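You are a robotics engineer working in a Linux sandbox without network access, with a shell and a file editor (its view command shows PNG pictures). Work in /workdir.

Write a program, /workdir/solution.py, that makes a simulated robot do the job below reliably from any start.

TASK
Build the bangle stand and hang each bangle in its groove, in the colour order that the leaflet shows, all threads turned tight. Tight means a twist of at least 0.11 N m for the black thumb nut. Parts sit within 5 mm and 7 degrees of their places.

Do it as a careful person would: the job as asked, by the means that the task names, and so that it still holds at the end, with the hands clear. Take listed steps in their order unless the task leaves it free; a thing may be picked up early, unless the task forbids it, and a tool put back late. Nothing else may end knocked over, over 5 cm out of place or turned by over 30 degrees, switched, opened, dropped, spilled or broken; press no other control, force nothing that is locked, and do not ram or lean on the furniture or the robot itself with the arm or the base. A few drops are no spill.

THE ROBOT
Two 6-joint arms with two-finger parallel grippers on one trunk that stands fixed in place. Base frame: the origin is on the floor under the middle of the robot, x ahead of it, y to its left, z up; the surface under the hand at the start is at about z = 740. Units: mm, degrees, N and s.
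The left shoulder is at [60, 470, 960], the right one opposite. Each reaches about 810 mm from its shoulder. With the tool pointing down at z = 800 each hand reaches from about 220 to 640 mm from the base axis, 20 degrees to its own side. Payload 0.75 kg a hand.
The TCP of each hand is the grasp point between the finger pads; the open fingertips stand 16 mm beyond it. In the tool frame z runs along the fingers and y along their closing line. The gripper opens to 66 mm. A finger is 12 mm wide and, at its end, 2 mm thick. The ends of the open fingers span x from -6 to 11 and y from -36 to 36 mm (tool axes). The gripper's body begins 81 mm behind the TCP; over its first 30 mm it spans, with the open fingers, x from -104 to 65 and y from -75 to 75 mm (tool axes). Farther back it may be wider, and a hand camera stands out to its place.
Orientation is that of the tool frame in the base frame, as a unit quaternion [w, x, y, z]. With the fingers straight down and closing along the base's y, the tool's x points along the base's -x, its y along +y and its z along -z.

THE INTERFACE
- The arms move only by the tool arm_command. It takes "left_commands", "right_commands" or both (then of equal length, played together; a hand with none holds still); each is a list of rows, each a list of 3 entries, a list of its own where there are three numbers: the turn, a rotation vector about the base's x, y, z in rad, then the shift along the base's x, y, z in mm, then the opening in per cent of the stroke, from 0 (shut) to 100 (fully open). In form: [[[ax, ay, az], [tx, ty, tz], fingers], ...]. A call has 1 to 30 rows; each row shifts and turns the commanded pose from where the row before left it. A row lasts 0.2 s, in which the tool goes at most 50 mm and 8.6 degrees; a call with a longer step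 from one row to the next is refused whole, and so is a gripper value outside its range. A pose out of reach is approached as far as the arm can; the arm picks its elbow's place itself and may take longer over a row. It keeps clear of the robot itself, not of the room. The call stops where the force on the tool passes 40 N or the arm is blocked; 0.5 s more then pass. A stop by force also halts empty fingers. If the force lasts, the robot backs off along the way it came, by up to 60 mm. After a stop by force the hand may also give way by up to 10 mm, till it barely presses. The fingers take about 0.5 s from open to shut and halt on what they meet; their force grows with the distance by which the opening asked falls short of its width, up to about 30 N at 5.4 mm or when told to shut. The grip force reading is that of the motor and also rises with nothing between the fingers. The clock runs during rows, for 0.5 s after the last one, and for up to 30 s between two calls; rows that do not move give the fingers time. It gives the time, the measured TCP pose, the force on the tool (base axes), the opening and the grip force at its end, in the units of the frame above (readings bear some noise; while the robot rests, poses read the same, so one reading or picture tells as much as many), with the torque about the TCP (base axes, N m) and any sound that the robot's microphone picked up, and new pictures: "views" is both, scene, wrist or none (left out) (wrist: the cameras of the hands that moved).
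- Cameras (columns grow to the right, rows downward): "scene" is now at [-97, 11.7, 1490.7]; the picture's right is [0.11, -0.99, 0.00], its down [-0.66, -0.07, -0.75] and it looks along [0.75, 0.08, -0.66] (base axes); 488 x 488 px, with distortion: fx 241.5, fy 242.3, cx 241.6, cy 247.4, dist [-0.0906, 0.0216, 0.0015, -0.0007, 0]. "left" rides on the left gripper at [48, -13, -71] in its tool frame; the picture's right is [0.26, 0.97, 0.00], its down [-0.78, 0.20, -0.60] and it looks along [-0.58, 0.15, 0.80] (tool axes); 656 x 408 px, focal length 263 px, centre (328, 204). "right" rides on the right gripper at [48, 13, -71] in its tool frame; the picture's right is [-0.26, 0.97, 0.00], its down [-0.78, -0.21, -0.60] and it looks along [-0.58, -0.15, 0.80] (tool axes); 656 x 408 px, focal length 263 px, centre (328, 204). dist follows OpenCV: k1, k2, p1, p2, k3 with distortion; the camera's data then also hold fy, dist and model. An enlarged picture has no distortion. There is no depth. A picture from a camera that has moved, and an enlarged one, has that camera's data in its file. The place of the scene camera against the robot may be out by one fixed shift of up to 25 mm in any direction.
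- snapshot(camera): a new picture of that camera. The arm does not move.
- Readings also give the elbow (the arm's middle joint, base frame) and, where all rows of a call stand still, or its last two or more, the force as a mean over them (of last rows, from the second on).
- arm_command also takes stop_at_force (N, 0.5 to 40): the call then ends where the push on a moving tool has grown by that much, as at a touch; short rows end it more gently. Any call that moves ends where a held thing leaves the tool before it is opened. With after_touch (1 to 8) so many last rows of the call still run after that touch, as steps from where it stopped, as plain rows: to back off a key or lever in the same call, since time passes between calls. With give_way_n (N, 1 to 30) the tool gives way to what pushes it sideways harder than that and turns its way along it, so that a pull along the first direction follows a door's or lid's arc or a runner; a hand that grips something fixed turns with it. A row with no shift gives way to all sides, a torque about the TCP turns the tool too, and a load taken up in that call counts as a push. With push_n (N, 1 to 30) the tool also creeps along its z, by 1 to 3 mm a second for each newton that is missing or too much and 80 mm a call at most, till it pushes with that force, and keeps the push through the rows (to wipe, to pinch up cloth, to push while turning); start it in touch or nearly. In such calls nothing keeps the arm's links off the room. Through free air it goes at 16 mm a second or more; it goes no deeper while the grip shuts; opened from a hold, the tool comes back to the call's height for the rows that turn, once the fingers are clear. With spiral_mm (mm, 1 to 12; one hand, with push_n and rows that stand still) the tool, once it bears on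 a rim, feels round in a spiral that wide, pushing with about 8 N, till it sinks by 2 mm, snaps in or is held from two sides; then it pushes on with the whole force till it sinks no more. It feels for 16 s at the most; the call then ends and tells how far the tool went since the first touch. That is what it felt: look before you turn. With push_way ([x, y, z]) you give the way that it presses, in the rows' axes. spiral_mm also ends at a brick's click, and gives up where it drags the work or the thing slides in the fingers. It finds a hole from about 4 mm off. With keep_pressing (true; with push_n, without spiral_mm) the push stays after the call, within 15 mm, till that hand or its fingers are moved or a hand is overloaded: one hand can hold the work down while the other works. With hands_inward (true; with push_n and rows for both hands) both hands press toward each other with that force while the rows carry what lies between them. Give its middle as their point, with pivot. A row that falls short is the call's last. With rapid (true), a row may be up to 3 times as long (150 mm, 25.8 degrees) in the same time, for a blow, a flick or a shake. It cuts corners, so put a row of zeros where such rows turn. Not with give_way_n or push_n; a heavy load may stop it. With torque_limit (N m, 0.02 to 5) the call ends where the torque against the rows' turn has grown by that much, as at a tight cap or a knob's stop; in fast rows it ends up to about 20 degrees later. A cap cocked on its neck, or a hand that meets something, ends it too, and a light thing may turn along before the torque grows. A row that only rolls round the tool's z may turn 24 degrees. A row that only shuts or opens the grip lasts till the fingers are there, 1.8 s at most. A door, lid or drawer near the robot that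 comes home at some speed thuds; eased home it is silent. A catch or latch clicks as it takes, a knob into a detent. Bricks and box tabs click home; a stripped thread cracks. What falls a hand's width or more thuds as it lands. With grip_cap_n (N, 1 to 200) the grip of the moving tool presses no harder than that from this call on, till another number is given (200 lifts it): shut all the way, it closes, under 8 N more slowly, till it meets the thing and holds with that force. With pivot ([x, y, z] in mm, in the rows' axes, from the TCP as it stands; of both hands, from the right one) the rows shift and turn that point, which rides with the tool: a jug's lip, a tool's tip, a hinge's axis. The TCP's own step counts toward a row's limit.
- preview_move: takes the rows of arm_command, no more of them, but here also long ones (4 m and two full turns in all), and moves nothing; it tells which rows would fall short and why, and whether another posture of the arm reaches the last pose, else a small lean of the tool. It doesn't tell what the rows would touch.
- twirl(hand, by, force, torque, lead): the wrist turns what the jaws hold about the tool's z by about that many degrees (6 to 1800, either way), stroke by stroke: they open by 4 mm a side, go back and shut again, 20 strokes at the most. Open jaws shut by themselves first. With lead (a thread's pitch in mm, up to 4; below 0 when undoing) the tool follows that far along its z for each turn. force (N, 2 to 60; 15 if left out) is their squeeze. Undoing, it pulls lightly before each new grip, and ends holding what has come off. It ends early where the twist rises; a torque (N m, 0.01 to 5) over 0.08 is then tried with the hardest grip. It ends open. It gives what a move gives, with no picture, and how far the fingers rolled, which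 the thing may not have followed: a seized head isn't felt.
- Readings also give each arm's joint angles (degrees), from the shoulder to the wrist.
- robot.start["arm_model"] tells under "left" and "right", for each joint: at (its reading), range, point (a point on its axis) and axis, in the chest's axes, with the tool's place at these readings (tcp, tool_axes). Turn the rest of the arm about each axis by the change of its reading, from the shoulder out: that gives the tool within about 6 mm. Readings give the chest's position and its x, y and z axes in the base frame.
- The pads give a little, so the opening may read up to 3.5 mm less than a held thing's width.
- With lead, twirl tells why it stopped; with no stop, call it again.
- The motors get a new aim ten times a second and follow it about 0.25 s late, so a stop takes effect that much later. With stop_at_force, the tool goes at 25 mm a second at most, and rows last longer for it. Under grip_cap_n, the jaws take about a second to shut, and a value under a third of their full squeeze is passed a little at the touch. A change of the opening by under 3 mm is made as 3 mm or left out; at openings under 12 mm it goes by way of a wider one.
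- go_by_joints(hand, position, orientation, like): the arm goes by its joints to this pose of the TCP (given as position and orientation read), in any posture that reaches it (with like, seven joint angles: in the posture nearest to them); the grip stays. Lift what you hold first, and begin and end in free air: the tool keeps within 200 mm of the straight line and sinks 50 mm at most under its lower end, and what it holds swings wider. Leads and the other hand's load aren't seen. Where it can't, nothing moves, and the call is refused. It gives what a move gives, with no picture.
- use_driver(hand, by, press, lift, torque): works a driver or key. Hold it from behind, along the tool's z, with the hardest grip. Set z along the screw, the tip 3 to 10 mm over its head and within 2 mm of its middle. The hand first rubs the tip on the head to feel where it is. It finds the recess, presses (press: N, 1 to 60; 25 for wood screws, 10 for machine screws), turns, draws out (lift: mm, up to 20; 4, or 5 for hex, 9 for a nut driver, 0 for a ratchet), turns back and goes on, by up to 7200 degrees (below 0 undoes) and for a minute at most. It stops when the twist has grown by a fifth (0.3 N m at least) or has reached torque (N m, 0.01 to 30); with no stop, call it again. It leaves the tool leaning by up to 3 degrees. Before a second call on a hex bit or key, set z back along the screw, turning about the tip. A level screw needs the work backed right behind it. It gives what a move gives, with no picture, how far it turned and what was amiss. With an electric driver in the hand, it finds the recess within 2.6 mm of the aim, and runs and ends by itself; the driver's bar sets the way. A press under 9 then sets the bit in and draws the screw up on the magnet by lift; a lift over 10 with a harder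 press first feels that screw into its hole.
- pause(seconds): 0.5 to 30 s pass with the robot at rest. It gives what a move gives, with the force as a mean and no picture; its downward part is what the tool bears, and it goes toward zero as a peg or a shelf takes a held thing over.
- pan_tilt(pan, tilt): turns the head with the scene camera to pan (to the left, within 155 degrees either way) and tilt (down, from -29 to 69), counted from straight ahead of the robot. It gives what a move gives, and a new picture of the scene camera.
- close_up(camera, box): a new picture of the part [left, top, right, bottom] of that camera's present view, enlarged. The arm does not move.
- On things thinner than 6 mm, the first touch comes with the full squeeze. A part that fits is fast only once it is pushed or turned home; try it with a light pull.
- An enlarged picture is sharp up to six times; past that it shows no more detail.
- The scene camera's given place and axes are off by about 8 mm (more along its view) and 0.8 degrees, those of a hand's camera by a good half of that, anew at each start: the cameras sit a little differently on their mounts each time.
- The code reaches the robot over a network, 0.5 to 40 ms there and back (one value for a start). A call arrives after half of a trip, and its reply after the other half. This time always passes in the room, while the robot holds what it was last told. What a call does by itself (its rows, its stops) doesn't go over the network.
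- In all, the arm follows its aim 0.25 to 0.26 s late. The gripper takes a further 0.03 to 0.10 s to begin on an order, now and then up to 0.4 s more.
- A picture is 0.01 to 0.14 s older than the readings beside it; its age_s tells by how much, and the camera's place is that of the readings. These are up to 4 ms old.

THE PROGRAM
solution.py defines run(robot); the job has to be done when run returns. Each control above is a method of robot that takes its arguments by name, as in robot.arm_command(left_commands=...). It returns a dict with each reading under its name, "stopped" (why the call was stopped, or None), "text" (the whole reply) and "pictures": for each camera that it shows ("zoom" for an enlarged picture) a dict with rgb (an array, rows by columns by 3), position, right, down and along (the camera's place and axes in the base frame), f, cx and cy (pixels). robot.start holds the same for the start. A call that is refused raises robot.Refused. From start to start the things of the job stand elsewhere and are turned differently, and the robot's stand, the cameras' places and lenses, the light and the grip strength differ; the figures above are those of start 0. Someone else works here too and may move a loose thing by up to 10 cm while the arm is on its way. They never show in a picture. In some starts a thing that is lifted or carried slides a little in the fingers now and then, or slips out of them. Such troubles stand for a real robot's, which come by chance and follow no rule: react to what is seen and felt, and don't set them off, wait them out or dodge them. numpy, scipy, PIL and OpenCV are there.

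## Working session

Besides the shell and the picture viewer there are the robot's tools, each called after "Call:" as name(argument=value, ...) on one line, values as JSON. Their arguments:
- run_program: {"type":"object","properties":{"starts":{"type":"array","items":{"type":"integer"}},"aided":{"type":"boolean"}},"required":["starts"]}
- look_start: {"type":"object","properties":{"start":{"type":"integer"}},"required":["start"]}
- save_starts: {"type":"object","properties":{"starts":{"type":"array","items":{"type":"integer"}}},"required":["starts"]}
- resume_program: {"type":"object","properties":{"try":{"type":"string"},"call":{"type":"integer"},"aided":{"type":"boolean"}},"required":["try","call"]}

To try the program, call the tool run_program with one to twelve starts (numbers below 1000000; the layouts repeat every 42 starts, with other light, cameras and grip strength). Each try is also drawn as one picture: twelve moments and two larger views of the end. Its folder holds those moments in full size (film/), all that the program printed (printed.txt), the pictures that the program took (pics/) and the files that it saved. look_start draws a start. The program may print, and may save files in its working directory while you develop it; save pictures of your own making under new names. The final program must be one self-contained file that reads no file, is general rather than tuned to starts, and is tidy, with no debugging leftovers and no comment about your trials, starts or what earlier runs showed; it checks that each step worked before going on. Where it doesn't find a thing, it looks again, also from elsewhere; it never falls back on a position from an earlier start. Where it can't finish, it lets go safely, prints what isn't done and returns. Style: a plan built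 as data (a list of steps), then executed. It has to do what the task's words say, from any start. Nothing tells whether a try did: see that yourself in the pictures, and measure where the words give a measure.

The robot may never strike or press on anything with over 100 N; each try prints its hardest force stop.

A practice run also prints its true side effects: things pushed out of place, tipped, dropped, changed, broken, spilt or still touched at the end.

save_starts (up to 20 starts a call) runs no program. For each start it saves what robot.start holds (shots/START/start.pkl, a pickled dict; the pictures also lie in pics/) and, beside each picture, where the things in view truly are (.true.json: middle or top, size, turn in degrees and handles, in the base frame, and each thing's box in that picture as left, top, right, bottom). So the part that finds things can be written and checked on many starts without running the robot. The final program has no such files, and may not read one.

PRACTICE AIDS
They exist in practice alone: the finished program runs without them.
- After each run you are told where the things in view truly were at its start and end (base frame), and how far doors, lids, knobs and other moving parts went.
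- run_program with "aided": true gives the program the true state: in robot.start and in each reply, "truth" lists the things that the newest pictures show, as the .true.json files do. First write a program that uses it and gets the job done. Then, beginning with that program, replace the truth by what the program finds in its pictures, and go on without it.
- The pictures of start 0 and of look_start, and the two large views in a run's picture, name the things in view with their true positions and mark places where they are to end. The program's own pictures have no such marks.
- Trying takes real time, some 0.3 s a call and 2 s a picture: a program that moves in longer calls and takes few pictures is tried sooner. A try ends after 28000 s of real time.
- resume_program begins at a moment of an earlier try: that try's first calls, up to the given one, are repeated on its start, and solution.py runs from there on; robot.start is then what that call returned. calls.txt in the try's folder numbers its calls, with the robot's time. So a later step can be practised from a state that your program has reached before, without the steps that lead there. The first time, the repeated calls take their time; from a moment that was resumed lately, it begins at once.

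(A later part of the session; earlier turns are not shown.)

```bash
cd /workdir; wc -l src/*.py dev/*.py; cat src/10_geometry.py src/20_kinematics.py
```

```text
  124 src/10_geometry.py
   68 src/20_kinematics.py
  200 src/25_solids.py
  321 src/30_vision.py
  162 src/40_parts.py
  275 src/50_robot.py
   89 src/60_bench.py
   17 dev/data.py
   27 dev/exp.py
   18 dev/io_.py
   38 dev/kin.py
   39 dev/lib.py
   37 dev/rec.py
   27 dev/t_parts.py
    8 dev/t_plan.py
   27 dev/t_survey.py
  110 dev/vis.py
 1587 total
"""Builds the bangle stand and hangs the bangles, by sight, with two soft arms."""

from collections import namedtuple
from functools import cached_property, lru_cache
from itertools import combinations, product

import cv2
import numpy as np
from scipy import ndimage
from scipy.linalg import block_diag
from scipy.optimize import linear_sum_assignment
from scipy.spatial.transform import Rotation

# ---------------------------------------------------------------- geometry

EX, EY, EZ = np.eye(3)
IDENTITY = np.eye(4)
rad, deg, norm = np.radians, np.degrees, np.linalg.norm


class Trouble(Exception):
    """A step did not work out."""


def rot(vector):
    return Rotation.from_rotvec(vector).as_matrix()


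def rotvec(matrix):
    return Rotation.from_matrix(matrix[:3, :3]).as_rotvec()


def frame(turn=None, place=None):
    out = IDENTITY.copy()
    if turn is not None:
        out[:3, :3] = turn
    if place is not None:
        out[:3, 3] = place
    return out


def spin(axis, angle):
    """The matrix that turns about a coordinate axis (0, 1 or 2)."""
    out, i, j = IDENTITY[:3, :3].copy(), (axis + 1) % 3, (axis + 2) % 3
    out[i, i] = out[j, j] = np.cos(angle)
    out[j, i] = np.sin(angle)
    out[i, j] = -out[j, i]
    return out


def shift(x=0.0, y=0.0, z=0.0):
    return frame(None, [x, y, z])


def turned(x=0.0, y=0.0, z=0.0):
    return frame(spin(2, rad(z)) @ spin(1, rad(y)) @ spin(0, rad(x)))


def level(place, yaw=0.0):
    return frame(spin(2, rad(yaw)), place)


def tool_pose(place, yaw=0.0, tilt=0.0):
    """Fingers down, camera facing yaw, the fingers then swung that way by tilt."""
    return frame(spin(2, rad(yaw)) @ spin(1, np.pi - rad(tilt)), place)


def inv(pose):
    return frame(pose[:3, :3].T, -pose[:3, :3].T @ pose[:3, 3])


def put(pose, points):
    return np.asarray(points, float) @ pose[:3, :3].T + pose[:3, 3]


def unit(vectors):
    vectors = np.asarray(vectors, float)
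    return vectors / np.maximum(norm(vectors, axis=-1, keepdims=True), 1e-12)


def yaw_of(vector):
    return deg(np.arctan2(vector[1], vector[0]))


def heading(yaw):
    return np.array([np.cos(rad(yaw)), np.sin(rad(yaw)), 0.0])


def wrap(angle):
    return (angle + 180) % 360 - 180


def angle_between(a, b):
    return deg(np.arccos(np.clip(unit(a) @ unit(b), -1, 1)))


def turn_about(point, vector):
    turn = rot(vector)
    return frame(turn, point - turn @ point)


def twist(motion, point):
    """A rigid motion as its rotation vector and the shift of one point."""
    return np.r_[rotvec(motion), put(motion, point) - point]


def apart(a, b):
    """How far two poses are from each other, in mm and in degrees."""
    return norm(a[:3, 3] - b[:3, 3]), deg(norm(rotvec(a @ inv(b))))


def blend(a, b, share):
    return frame(rot(share * rotvec(b @ inv(a))) @ a[:3, :3], a[:3, 3] + share * (b[:3, 3] - a[:3, 3]))


def spread(turn, move, axes=IDENTITY):
    """The covariance of a twist, from deviations in degrees and mm along the axes of a frame."""
    deviations = np.r_[rad(np.broadcast_to(turn, 3)), np.broadcast_to(move, 3)]
    root = np.kron(np.eye(2), axes[:3, :3]) * deviations
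    return root @ root.T


def first(item):
    return item[0]
# -------------------------------------------------------------- kinematics

SIDE = {"left": -1.0, "right": 1.0}
SHOULDER = {"left": np.array([60.0, 470.0, 960.0]), "right": np.array([60.0, -470.0, 960.0])}
ELBOW, FOREARM, HAND = np.array([59.6, 0.0, 300.0]), 300.0, 199.7
JOINT_RANGE = rad([[-170, 170], [-100, 67], [24, 165], [-170, 170], [8, 120], [-170, 170]])
LINK_MASSES = [(1, 0.8, [20, 0, 210]), (2, 0.32, [0, 0, 105]), (3, 0.41, [0, 0, 50]),
               (4, 0.12, [0, 0, 45]), (5, 0.75, [-8, 0, 0])]

# Errors of an arm: joint zeros, base shift, base tilt, link lengths, sag per N m, camera mount.
ERROR_SD = np.r_[rad([1.5, 1.5, 2, 3, 2, 3]), [15, 15, 8], rad([0.8, 0.8]), [4, 4, 2],
                 rad([0.05, 0.15, 0.3, 0.4, 0.2]), rad([0.4, 0.4, 0.4]), [3, 3, 3]]
NO_ERROR = np.zeros(len(ERROR_SD))


def links(hand, q, error=NO_ERROR):
    """The frames of the six joints and of the tool."""
    side = SIDE[hand]
    steps = [(2, side, [0, 0, 0]), (1, 1, [0, 0, 0]), (1, 1, ELBOW + error[11] * EZ),
             (2, side, [0, 0, 200 + error[12]]), (1, 1, [0, 0, 100]), (2, side, [0, 0, 104.7 + error[13]])]
    pose = frame(spin(0, error[9]) @ spin(1, error[10]), SHOULDER[hand] + error[6:9])
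    out = []
    for angle, (axis, sign, offset) in zip(q, steps):
        pose = pose @ frame(spin(axis, sign * angle), offset)
        out.append(pose)
    return out + [pose @ shift(z=95)]


def joint_axes(hand, frames):
    side = SIDE[hand]
    axes = [f[:3, i] * s for f, i, s in zip(frames, [2, 1, 1, 2, 1, 2], [side, 1, 1, side, 1, side])]
    return np.array(axes), np.array([f[:3, 3] for f in frames[:6]])


def gravity_torque(hand, q):
    frames = links(hand, q)
    axes, points = joint_axes(hand, frames)
    torque = np.zeros(6)
    for link, mass, centre in LINK_MASSES:
        arms = put(frames[link], centre) - points[:link + 1]
        torque[:link + 1] += (axes[:link + 1] * np.cross(arms, -9.81e-3 * mass * EZ)).sum(1)
    return torque


def true_links(hand, q, error):
    return links(hand, q + error[:6] + np.r_[0, error[14:19]] * gravity_torque(hand, q), error)


def within_range(q):
    return q is not None and (q > JOINT_RANGE[:, 0]).all() and (q < JOINT_RANGE[:, 1]).all()


def solve_joints(hand, pose):
    """Joint angles, elbow up, for a tool pose as the motors read it; None if it is too far."""
    side, upper = SIDE[hand], norm(ELBOW)
    wrist = pose[:3, 3] - HAND * pose[:3, 2] - SHOULDER[hand]
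    cosine = (wrist @ wrist - upper ** 2 - FOREARM ** 2) / (2 * upper * FOREARM)
    if abs(cosine) >= 1:
        return None
    bend, kink = np.arccos(cosine), np.arctan2(ELBOW[0], ELBOW[2])
    waist = np.arctan2(wrist[1], wrist[0])
    shoulder = (np.arctan2(norm(wrist[:2]), wrist[2]) - kink
                - np.arctan2(FOREARM * np.sin(bend), upper + FOREARM * cosine))
    rest = (spin(2, waist) @ spin(1, shoulder + bend + kink)).T @ pose[:3, :3]
    return np.array([side * waist, shoulder, bend + kink, side * np.arctan2(rest[1, 2], rest[0, 2]),
                     np.arccos(np.clip(rest[2, 2], -1, 1)), side * np.arctan2(rest[2, 1], -rest[2, 0])])
```

```bash
cd /workdir; cat src/25_solids.py src/30_vision.py
```

```text
# ------------------------------------------------------------------ solids

# How an edge looks: the outline of a material, a crease in it, or the lip of a dark hole.
OUTLINE, CREASE, LIP = range(3)
GRAIN = 7.0      # the spacing of the surface points by which clearance is judged


def edge_rows(points, along, outward, kind):
    count = len(points)
    return np.c_[points, np.broadcast_to(along, (count, 3)), np.broadcast_to(outward, (count, 3)),
                 np.broadcast_to(kind, count)]


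def stations(start, end, step):
    count = max(2, int(norm(np.subtract(end, start)) / step))
    return start + np.subtract(end, start) * ((np.arange(count) + 0.5) / count)[:, None]


def facing_edges(rows, eye):
    """Of rows [point, along, normal, normal], the edges that can be seen, as outlines or creases."""
    sight = unit(eye - rows[:, :3])
    one, two = (sight * rows[:, 6:9]).sum(1), (sight * rows[:, 9:12]).sum(1)
    low, high = np.minimum(one, two), np.maximum(one, two)
    keep = (high > 0.04) & ((low < 0) | (low > 0.12))
    return edge_rows(rows[:, :3], rows[:, 3:6], rows[:, 6:9] + rows[:, 9:12], np.where(low > 0, CREASE, OUTLINE))[keep]


def slab(start, way, limit):
    """The stretch of lines start + t * way for which all their components stay under the limit."""
    way = np.where(np.abs(way) < 1e-9, 1e-9, way)
    t = (limit - start) / way
    return np.where(way < 0, t, 0).max(-1).clip(0), np.where(way > 0, t, 1).min(-1).clip(None, 1)


def convex_mask(pixels, size):
    corners = cv2.convexHull(np.round(np.clip(pixels, -3000, 3000) * 8).astype(np.int32))
    return cv2.fillConvexPoly(np.zeros(size[::-1], np.uint8), corners, 1, shift=3)


class Block:
    """A solid between two level rectangles, each given as (x from, x to, y from, y to, z)."""

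    FACES = [(0, 1, 2, 3), (4, 5, 6, 7)] + [(i, (i + 1) % 4, (i + 1) % 4 + 4, i + 4) for i in range(4)]

    def __init__(self, bottom, top, step=3.0, open_ends=()):
        self.step, self.open_ends = step, open_ends
        self.corners = np.array([[r[i], r[j], r[4]] for r in (bottom, top)
                                 for i, j in ((0, 2), (1, 2), (1, 3), (0, 3))], float)
        self.quads = quads = self.corners[np.array(self.FACES)]
        normals = unit(np.cross(quads[:, 2] - quads[:, 0], quads[:, 3] - quads[:, 1]))
        self.normals = normals * np.sign(((quads.mean(1) - self.corners.mean(0)) * normals).sum(1))[:, None]
        self.limits = (self.normals * quads[:, 0]).sum(1)

    @cached_property
    def rows(self):
        rows = []
        for a, b in combinations(range(6), 2):
            ends = self.corners[sorted(set(self.FACES[a]) & set(self.FACES[b]))]
            if len(ends) and a not in self.open_ends:
                points = stations(*ends, self.step)
                rows.append(np.c_[points, np.tile(np.r_[unit(ends[1] - ends[0]), self.normals[a], self.normals[b]],
                                                  (len(points), 1))])
        return np.vstack(rows)

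    @cached_property
    def points(self):
        """Points on the faces; on broad faces, only along their sides."""
        faces = []
        for a, b, c, d in self.quads:
            counts = [int(norm(side) / GRAIN) + 2 for side in (b - a, d - a)]
            grid = np.linspace(np.linspace(a, b, counts[0]), np.linspace(d, c, counts[0]), counts[1])
            faces += [grid[[0, -1]], grid[:, [0, -1]]] if min(counts) > 12 else [grid]
        return np.unique(np.vstack([face.reshape(-1, 3) for face in faces]).round(1), axis=0)

    def edges(self, eye):
        return facing_edges(self.rows, eye)

    def hides(self, points, ends, grow=-0.15):
        enter, leave = slab(points @ self.normals.T, (ends - points) @ self.normals.T, self.limits + grow)
        return leave > enter

    def gap(self, points):
        return (self.normals @ points.T - self.limits[:, None]).max(0)

    def mask(self, project, size):
        return convex_mask(project(self.corners), size)


def box(length, width, low, high, step=3.0, x=0.0, y=0.0):
    sides = (x - length / 2, x + length / 2, y - width / 2, y + width / 2)
    return Block(sides + (low,), sides + (high,), step)


class Tube:
    """A cylinder along one coordinate axis, with or without a bore. rims tells which ends show as edges."""

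    def __init__(self, radius, low, high, bore=0.0, axis=2, step=3.0, rims=(-1, 1)):
        self.radius, self.low, self.high, self.bore, self.step = radius, low, high, bore, step
        self.axis, self.index = np.eye(3)[axis], axis
        out = self.spokes(step)
        self.rows = np.vstack([np.zeros((0, 12))] + [
            np.c_[r * out + z * self.axis, np.cross(self.axis, out), sign * out, np.tile(end * self.axis, (len(out), 1))]
            for r, sign in ((radius, 1), (bore, -1)) for z, end in ((low, -1), (high, 1)) if r and end in rims])
        self.corners = np.vstack([radius * out + z * self.axis for z in (low, high)])
        self.points = np.vstack([r * self.spokes(GRAIN) + z * self.axis for r in (radius, bore or radius / 2)
                                 for z in np.linspace(low, high, int((high - low) / GRAIN) + 2 if r == radius else 2)])

    def spokes(self, step):
        angles = np.linspace(0, 2 * np.pi, max(12, int(2 * np.pi * self.radius / step)), endpoint=False)
        return np.roll(np.c_[0 * angles, np.cos(angles), np.sin(angles)], self.index, 1)

    def flat(self, vectors):
        return vectors * (1 - self.axis)

    def edges(self, eye):
        rows, toward = [facing_edges(self.rows, eye)], self.flat(eye)
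        if norm(toward) > 1.05 * self.radius:
            line = stations(self.low * self.axis, self.high * self.axis, self.step)
            for side in (-1, 1):
                out = spin(self.index, side * np.arccos(self.radius / norm(toward))) @ unit(toward)
                rows.append(edge_rows(line + self.radius * out, self.axis, out, OUTLINE))
        rows = np.vstack(rows)
        return rows[~self.hides(rows[:, :3], eye)] if self.bore else rows

    def hides(self, points, ends, grow=-0.15):
        both, way = np.array([self.axis, -self.axis]).T, ends - points
        enter, leave = slab(points @ both, way @ both, np.array([self.high, -self.low]) + grow)
        start, way = self.flat(points), self.flat(way)
        square = np.maximum((way ** 2).sum(-1), 1e-9)
        middle = -(start * way).sum(-1) / square
        nearest = norm(start + middle[..., None] * way, axis=-1)
        outer, inner = (np.sqrt(np.maximum(r ** 2 - nearest ** 2, 0) / square)
                        for r in (self.radius + grow, max(self.bore - grow, 0) * (self.bore > 0)))
        enter, leave = np.maximum(enter, middle - outer), np.minimum(leave, middle + outer)
        return (leave > enter) & ((enter < middle - inner) | (leave > middle + inner))

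    def gap(self, points):
        along, out = points @ self.axis, norm(self.flat(points), axis=-1)
        return np.max([along - self.high, self.low - along, out - self.radius,
                       self.bore - out if self.bore else out - self.radius], axis=0)

    def mask(self, project, size):
        mask = convex_mask(project(self.corners), size)
        if self.bore:
            near, far = (convex_mask(project(self.bore * self.spokes(self.step) + z * self.axis), size)
                         for z in (self.low, self.high))
            mask &= 1 - (near & far)
        return mask


def hole_lips(centre, width, step=3.0):
    rows = []
    for (along, across), side in product(((EX, EY), (EY, EX)), (-1, 1)):
        middle = np.array(centre) + side * across * width / 2
        rows.append(edge_rows(stations(middle - 0.4 * width * along, middle + 0.4 * width * along, step),
                              along, -side * across, LIP))
    return np.vstack(rows)


# Solids of one material. hue is the colour direction in which it stands out, if it has one;
# marks gives further edges for a place of the eye.
Skin = namedtuple("Skin", "solids material hue marks", defaults=(None, None))


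class Shape:
    """A body made of skins. hull is a plainer form of it, by which it hides and touches other things."""

    def __init__(self, *skins, hull=None):
        self.skins = skins
        self.solids = [solid for skin in skins for solid in skin.solids] or hull
        self.hull = hull or self.solids
        self.corners = np.vstack([solid.corners for solid in self.hull])
        self.middle = (self.corners.min(0) + self.corners.max(0)) / 2
        self.radius = norm(self.corners - self.middle, axis=1).max()

    @cached_property
    def points(self):
        return np.vstack([solid.points for solid in self.solids])

    def edges(self, skin, eye):
        """The edges of one skin that the body itself does not hide."""
        groups = [solid.edges(eye) for solid in skin.solids]
        rows = np.vstack(groups)
        points, keep = rows[:, :3] + 0.4 * unit(eye - rows[:, :3]), np.ones(len(rows), bool)
        for solid in self.solids:
            own = np.repeat([solid is owner for owner in skin.solids], [len(group) for group in groups])
            keep &= own | ~solid.hides(points, eye)
        return np.vstack([rows[keep]] + ([skin.marks(eye)] if skin.marks else []))

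    def hides(self, points, ends, grow=-0.15):
        return np.any([solid.hides(points, ends, grow) for solid in self.hull], axis=0)

    def gap(self, points):
        return min(solid.gap(points).min() for solid in self.hull)


def mask_of(solids, pose, project, size):
    return np.bitwise_or.reduce([solid.mask(lambda points: project(put(pose, points)), size) for solid in solids])


# ------------------------------------------------------------------ vision

EXACT = spread(1e-3, 1e-2)
WOOD_HUE, DARK_HUE = np.array([1.0, 0.0, -1.0]), np.full(3, -0.5)


def camera_pose(picture):
    u, _, vt = np.linalg.svd(np.array([picture["right"], picture["down"], picture["along"]]).T)
    return frame(u @ vt, picture["position"])


def white_point(rgb):
    pixels = rgb[::4, ::4].reshape(-1, 3).astype(float)
    light = pixels.mean(1)
    plain = (light > 90) & (pixels.max(1) < 250) & (np.ptp(pixels, axis=1) < 0.25 * light)
    return np.median(pixels[plain] / light[plain, None], axis=0) if plain.sum() > 100 else np.ones(3)


def sample(image, pixels):
    grid = pixels.reshape(pixels.shape[0], -1, 2).astype(np.float32)
    out = cv2.remap(image, grid[..., 0], grid[..., 1], cv2.INTER_LINEAR, borderMode=cv2.BORDER_REPLICATE)
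    return out.reshape(pixels.shape[:-1] + image.shape[2:])


def plane_points(pose, half, step):
    """A grid on the x-y plane of a frame, with its rows along y."""
    x, y = np.meshgrid(*(np.arange(-int(h / step), int(h / step) + 1) * step for h in np.broadcast_to(half, 2)))
    return put(pose, np.stack([x, y, 0 * x], -1))


class View:
    """A picture without distortion, white balanced. slack is the covariance of its camera's pose."""

    def __init__(self, picture, pose, white):
        self.pose, self.f, self.slack = pose, picture["f"], EXACT
        self.centre = np.array([picture["cx"], picture["cy"]]) - 0.5
        self.image = cv2.GaussianBlur((picture["rgb"] / white).astype(np.float32), (0, 0), 0.7)
        self.size = np.array(self.image.shape[1::-1])
        self.blind = np.zeros(self.image.shape[:2], np.uint8)

    @property
    def eye(self):
        return self.pose[:3, 3]

    def depth(self, points):
        return (np.asarray(points) - self.eye) @ self.pose[:3, 2]

    def project(self, points):
        local = put(inv(self.pose), points)
        return self.centre + self.f * local[..., :2] / np.maximum(local[..., 2:], 1e-3)

    def rays(self, pixels):
        flat = (np.asarray(pixels, float) - self.centre) / self.f
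        return np.concatenate([flat, np.ones(flat.shape[:-1] + (1,))], -1) @ self.pose[:3, :3].T

    def onto(self, points, height):
        """Where the lines of sight through these points cross a level plane."""
        rays = points - self.eye
        return self.eye + rays * (height - self.eye[2]) / np.minimum(rays[..., 2:], -1)

    def shows(self, pixels, margin=3):
        inside = ((pixels >= margin) & (pixels <= self.size - 1 - margin)).all(-1)
        index = np.clip(np.round(pixels), 0, self.size - 1).astype(int)
        return inside & (self.blind[index[..., 1], index[..., 0]] == 0)

    def cover(self, shape, pose, grow):
        """Mark as blind what a shape hides."""
        columns, rows = np.meshgrid(np.arange(1.5, self.size[0], 4), np.arange(1.5, self.size[1], 4))
        ends = put(inv(pose), self.eye + 3000 * self.rays(np.stack([columns, rows], -1)))
        hidden = shape.hides(ends, put(inv(pose), self.eye), grow).astype(np.uint8)
        self.blind |= cv2.resize(hidden, tuple(self.size), interpolation=cv2.INTER_NEAREST)

    def plan(self, pose, half, step):
        """The picture as it falls on the x-y plane of a frame, and where it is valid."""
        pixels = self.project(plane_points(pose, half, step))
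        return sample(self.image, pixels), self.shows(pixels)

    def overlaps(self, shape, pose, other, place):
        """Whether two shapes may overlap in this view."""
        rays = [put(pose, shape.middle) - self.eye, put(place, other.middle) - self.eye]
        spans = [np.arcsin(min(1.0, body.radius / norm(ray))) for body, ray in zip((shape, other), rays)]
        return angle_between(*rays) < deg(sum(spans))


def edge_peaks(view, skin, points, along, outward, kind, reach):
    """For each model edge point, the picture edge found along its normal within reach pixels."""
    pixel = view.project(points)
    tangent = unit(view.project(points + 0.1 * along) - pixel)
    normal = tangent[:, ::-1] * [-1, 1]
    normal *= np.where(((view.project(points + 0.1 * outward) - pixel) * normal).sum(1) < 0, -1, 1)[:, None]
    step = 0.5 if reach <= 6 else 1.0
    offsets = np.arange(-reach - 4, reach + 4.01, step)
    grid = (pixel[:, None, None] + offsets[None, :, None, None] * normal[:, None, None]
            + np.array([-1.5, 0, 1.5])[None, None, :, None] * tangent[:, None, None])
    colour = sample(view.image, grid).mean(2)

    def beside(values, pixels):
        return np.roll(values, -int(pixels / step), axis=1)

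    drop = beside(colour, -1) - beside(colour, 1)
    inner, outer, matter = beside(colour, -3), beside(colour, 3), skin.material(colour)
    own, other = beside(matter, -3), beside(matter, 3)
    if skin.hue is None:
        outline, differs = 0.5 * norm(drop, axis=-1), ~other | (norm(outer - inner, axis=-1) > 30)
    else:
        outline, differs = drop @ skin.hue, outer @ skin.hue < inner @ skin.hue - 0.4 * np.abs(inner @ skin.hue)
    kind = kind[:, None]
    strength = np.choose(kind, [outline, 0.5 * np.abs(drop.mean(-1)), 0.5 * drop.mean(-1)])
    fits = own & np.choose(kind, [differs, other, outer.mean(-1) < 0.75 * inner.mean(-1)])
    peak = (strength >= beside(strength, step)) & (strength > beside(strength, -step)) & (strength > 3)
    score = np.where(peak & fits & (np.abs(offsets) <= reach),
                     np.minimum(strength, 25) * np.exp(-0.5 * (offsets / reach) ** 2), 0)
    row, best = np.arange(len(points)), score.argmax(1)
    before, here, after = (strength[row, best + i] for i in (-1, 0, 1))
    fine = np.clip(0.5 * (before - after) / np.minimum(before - 2 * here + after, -1e-6), -1, 1)
    found = pixel + (offsets[best] + step * fine)[:, None] * normal
    return found, normal, (score[row, best] > 0) & view.shows(found)


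def visible_edges(shape, skin, pose, view, others, margin):
    rows = shape.edges(skin, put(inv(pose), view.eye))
    points = put(pose, rows[:, :3])
    keep = (view.depth(points) > 20) & view.shows(view.project(points), -margin)
    rows, points = rows[keep], points[keep]
    keep, sight = np.ones(len(rows), bool), unit(points - view.eye)
    for other, place in others:
        if view.overlaps(shape, pose, other, place):
            back = inv(place)
            keep &= ~other.hides(put(back, points - 2 * sight), put(back, view.eye), 0.7)
            if other.skins and other.skins[0].material is skin.material:
                for solid in other.skins[0].solids:
                    before = solid.hides(put(back, points), put(back, points + 600 * sight))
                    rows[before & (rows[:, 9] == OUTLINE), 9] = CREASE
    return rows[keep]


class Guess:
    """A shape at a supposed pose. doubt is the covariance of its twist about a point.

    After a match, share tells how much of its visible outline was found, and count at how many edge points.
    """

    def __init__(self, shape, pose, doubt, about=None):
        self.shape, self.start, self.doubt, self.motion = shape, pose, doubt, IDENTITY
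        self.about = pose[:3, 3] if about is None else about
        self.share, self.count, self.info = 0.0, 0, None

    @property
    def pose(self):
        return self.motion @ self.start

    def fit(self, views, others=(), reaches=(12, 6, 3, 2)):
        match([self], views, others, reaches)
        return self


def traces(guesses, view, drift, others, reach):
    """The picture edges near those of the guessed shapes; reach is in units of at least a pixel and half a mm."""
    for number, guess in enumerate(guesses):
        pose = drift @ guess.pose
        grain = np.clip(view.f / max(view.depth(put(pose, guess.shape.middle)), 50) / 2, 1, 3)
        pixels = max(3, round(reach * grain))
        around = [(shape, drift @ place)
                  for shape, place in list(others) + [(g.shape, g.pose) for g in guesses if g is not guess]]
        for skin in guess.shape.skins:
            rows = visible_edges(guess.shape, skin, pose, view, around, pixels - 6)
            if len(rows):
                turn, kind = pose[:3, :3].T, rows[:, 9].astype(int)
                found, normal, good = edge_peaks(view, skin, put(pose, rows[:, :3]), rows[:, 3:6] @ turn,
                                                 rows[:, 6:9] @ turn, kind, pixels)
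                yield number, rows[good, :3], kind[good], found[good], normal[good] / grain, (kind == OUTLINE).sum()


def match(guesses, views, others=(), reaches=(12, 6, 3, 2)):
    """Move the guesses, and the views within their slack, till the shapes' edges lie on those in the pictures.

    others are (shape, pose) pairs that may be in the way.
    """
    drifts = [Guess(None, IDENTITY, view.slack, guesses[0].about) for view in views]
    unknowns = guesses + drifts
    prior = block_diag(*[np.linalg.inv(unknown.doubt) for unknown in unknowns])
    for reach in reaches:
        seen = [(index, view, trace) for index, (view, drift) in enumerate(zip(views, drifts), len(guesses))
                for trace in traces(guesses, view, drift.motion, others, reach)]
        for step in range(5):
            scale, tally = max(0.5, 0.5 * reach * 0.6 ** step), np.zeros((len(guesses), 3), int)
            centres = [put(unknown.motion, unknown.about) for unknown in unknowns]
            info = np.zeros_like(prior)
            push = -prior @ np.concatenate([twist(unknown.motion, unknown.about) for unknown in unknowns])
            for index, view, (number, points, kind, found, normal, outlines) in seen:
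                points = put(unknowns[index].motion @ guesses[number].pose, points)
                local = put(inv(view.pose), points)
                miss = ((found - view.project(points)) * normal).sum(1)
                slope = np.c_[normal, -(normal * local[:, :2]).sum(1) / local[:, 2]] * view.f / local[:, 2:]
                slope = slope @ view.pose[:3, :3].T
                slope = np.hstack([np.c_[np.cross(points - centres[i], slope), slope] for i in (number, index)])
                weight = np.where(kind == LIP, 0.3, 1) / (1 + (miss / scale) ** 2) ** 2 / max(1, scale) ** 2
                used = np.r_[6 * number:6 * number + 6, 6 * index:6 * index + 6]
                info[np.ix_(used, used)] += slope.T @ (slope * weight[:, None])
                push[used] += slope.T @ (weight * miss)
                close = np.abs(miss) < 1.5
                tally[number] += close.sum(), (close & (kind == OUTLINE)).sum(), outlines
            changes = np.linalg.solve(info + prior, push).reshape(-1, 6)
            for unknown, centre, change in zip(unknowns, centres, changes):
                unknown.motion = frame(None, change[3:]) @ turn_about(centre, change[:3]) @ unknown.motion
    for number, (guess, (count, hits, outlines)) in enumerate(zip(guesses, tally)):
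        guess.count, guess.share = count, hits / max(outlines, 1)
        guess.info = info[6 * number:6 * number + 6, 6 * number:6 * number + 6]


def slide_onto(shape, pose, view, reach):
    """The pose swung about the camera so that the shape covers most of its material, within reach pixels."""
    shrink, skin = max(1.0, reach / 20), shape.skins[0]
    size = (view.size / shrink).astype(int)
    mask = mask_of(skin.solids, pose, lambda points: view.project(points) / shrink, size)
    template = 2.0 * mask - cv2.dilate(mask, np.ones((11, 11), np.uint8))
    score = np.where(skin.material(view.image), 1.0, np.where(view.image.mean(-1) > 60, -1.0, 0)) * (view.blind == 0)
    pad = int(reach / shrink)
    score = np.pad(cv2.resize(score, tuple(size), interpolation=cv2.INTER_AREA), pad)
    fits = cv2.matchTemplate(score.astype(np.float32), template.astype(np.float32), cv2.TM_CCORR)
    fits *= 1 - 0.03 * (np.mgrid[-1:1:fits.shape[0] * 1j, -1:1:fits.shape[1] * 1j] ** 2).sum(0)
    moved = (np.array(cv2.minMaxLoc(fits)[3]) - pad) * shrink
    middle = np.argwhere(mask).mean(0)[::-1] * shrink if mask.any() else view.centre
    return turn_about(view.eye, np.cross(unit(view.rays(middle)), unit(view.rays(middle + moved)))) @ pose


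def evidence(view, skin, others, distance):
    """A map of a skin's material: 1 where it shows, 0 where it does not, between where known things may hide it."""
    shown, hidden = skin.material(view.image) & (view.blind == 0), view.blind > 0
    if skin.hue is DARK_HUE:
        grey, size = view.image.mean(-1), int(min(36 * view.f / distance, 250))
        shown &= grey < 0.48 * cv2.blur(cv2.morphologyEx(grey, cv2.MORPH_CLOSE, np.ones((size, size))), (size, size))
    for shape, pose in others:
        if shape.skins and view.depth(put(pose, shape.corners)).min() > 20:
            hidden |= mask_of(shape.solids, pose, view.project, view.size) > 0
            for theirs in shape.skins:
                if theirs.material is skin.material:
                    shown &= cv2.dilate(mask_of(theirs.solids, pose, view.project, view.size), np.ones((5, 5))) == 0
    return np.where(shown, 1.0, 0.4 * hidden).astype(np.float32)


def templates(shape, pose, view, centre, step):
    """For each skin, its picture on the level plane through centre, less a band around the whole shape."""
    half = int(np.abs(view.onto(put(pose, shape.corners), centre[2]) - centre).max().clip(0, 300) / step) + 7
    masks = [mask_of(skin.solids, pose, lambda points: (view.onto(points, centre[2]) - centre)[:, :2] / step + half,
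                     [2 * half + 1] * 2) for skin in shape.skins]
    whole = np.bitwise_or.reduce(masks)
    band = cv2.dilate(whole, cv2.getStructuringElement(cv2.MORPH_ELLIPSE, (9, 9))) - whole
    insides = [mask * (np.sum(masks, axis=0) == 1) for mask in masks]
    areas = np.array([max(inside.sum(), 1) for inside in insides], float)
    return [(np.sqrt(area) / np.sqrt(areas).sum() * (inside / area - band / max(band.sum(), 1))).astype(np.float32)
            for inside, area in zip(insides, areas)]


def likeness(view, shape, poses, others=()):
    """For each pose, how much more of the shape's materials shows inside its outline than around it."""
    maps, scores = [evidence(view, skin, others, view.depth(poses[0][:3, 3])) for skin in shape.skins], []
    for pose in poses:
        centre = put(pose, shape.middle)
        patterns = templates(shape, pose, view, centre, 1.0)
        pixels = view.project(plane_points(level(centre), len(patterns[0]) // 2, 1.0))
        scores.append(sum((sample(image, pixels) * pattern).sum() for image, pattern in zip(maps, patterns)))
    return np.array(scores)


def search(view, shape, rests, centre, reach, others=(), count=3):
    """Where a shape may lie on the level through centre and within reach of it: (likeness, pose), best first.

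    A rest is a way to lie, as a pose over the support and the turns about the vertical that are worth trying.
    """
    maps = [evidence(view, skin, others, norm(centre - view.eye)) for skin in shape.skins]
    step, peaks = float(np.clip(shape.radius / 20, 1, 2.5)), []
    for rest, yaws in rests:
        middle = put(rest, shape.middle)
        tiles = int(reach * np.ptp(put(rest, shape.corners)[:, 2]) / (9 * norm(centre - view.eye))) + 1
        half = reach / tiles
        border = int(1.5 * shape.radius / step) + 8
        for x, y in product(np.linspace(half - reach, reach - half, tiles), repeat=2):
            spot = centre + [x, y, middle[2]]
            points = plane_points(level(spot), half + border * step, step)
            pixels, inner = view.project(points), np.s_[border:-border, border:-border]
            plans = [np.where(view.shows(pixels, 0), sample(image, pixels), np.float32(0.4)) for image in maps]
            if max(plan.max() for plan in plans) < 0.9:
                continue
            poses = [level(spot, yaw) @ shift(*-middle) @ rest for yaw in yaws]
            scores = np.array([sum(cv2.filter2D(plan, -1, pattern)[inner] for plan, pattern
                                   in zip(plans, templates(shape, pose, view, spot, step))) for pose in poses])
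            best = scores.max(0)
            for row, column in np.argwhere((best > 0.2) & (best == cv2.dilate(best, np.ones((15, 15))))):
                pose = shift(*points[inner][row, column] - spot) @ poses[scores[:, row, column].argmax()]
                peaks.append((float(best[row, column]), pose))
    return sorted(peaks, key=first, reverse=True)[:count]


def find_rectangle(view, material, half, inner, outer, around, reach, step, yaws):
    """How well and where a level rectangle fits near a pose; its material reaches inner mm in from its sides."""
    size = int((norm(half) + outer) / step) + 1
    points = plane_points(around, np.add(reach, size * step), step)
    pixels, best = view.project(points), (-np.inf, None)
    shown = (material(sample(view.image, pixels)) & view.shows(pixels)).astype(np.float32)
    for yaw in yaws:
        beyond = (np.abs(plane_points(turned(z=-yaw), size * step + 0.1, step)[..., :2]) - half).max(-1)
        inside = (beyond < 0) & (beyond >= -inner)
        band = (beyond < outer) & (beyond >= -inner - outer) & ~inside
        template = (inside / inside.sum() - band / band.sum()).astype(np.float32)
        _, score, _, (column, row) = cv2.minMaxLoc(cv2.matchTemplate(shown, template, cv2.TM_CCORR))
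        best = max(best, (score, level(points[row + size, column + size], yaw_of(around[:3, 0]) + yaw)), key=first)
    return best


def find_line(view, around, half, yaws, response):
    """The frame, turned about a pose, along whose y axis a response of the picture is strongest, and that strength."""
    best = (-np.inf, None)
    for yaw in yaws:
        pose = around @ turned(z=yaw)
        colour, valid = view.plan(pose, half, 2.0)
        strength = np.median(response(colour.mean(-1)) * valid, axis=0)[5:-5]
        best = max(best, (strength.max(), pose @ shift(x=2.0 * strength.argmax() + 10 - half[0])), key=first)
    return best
```

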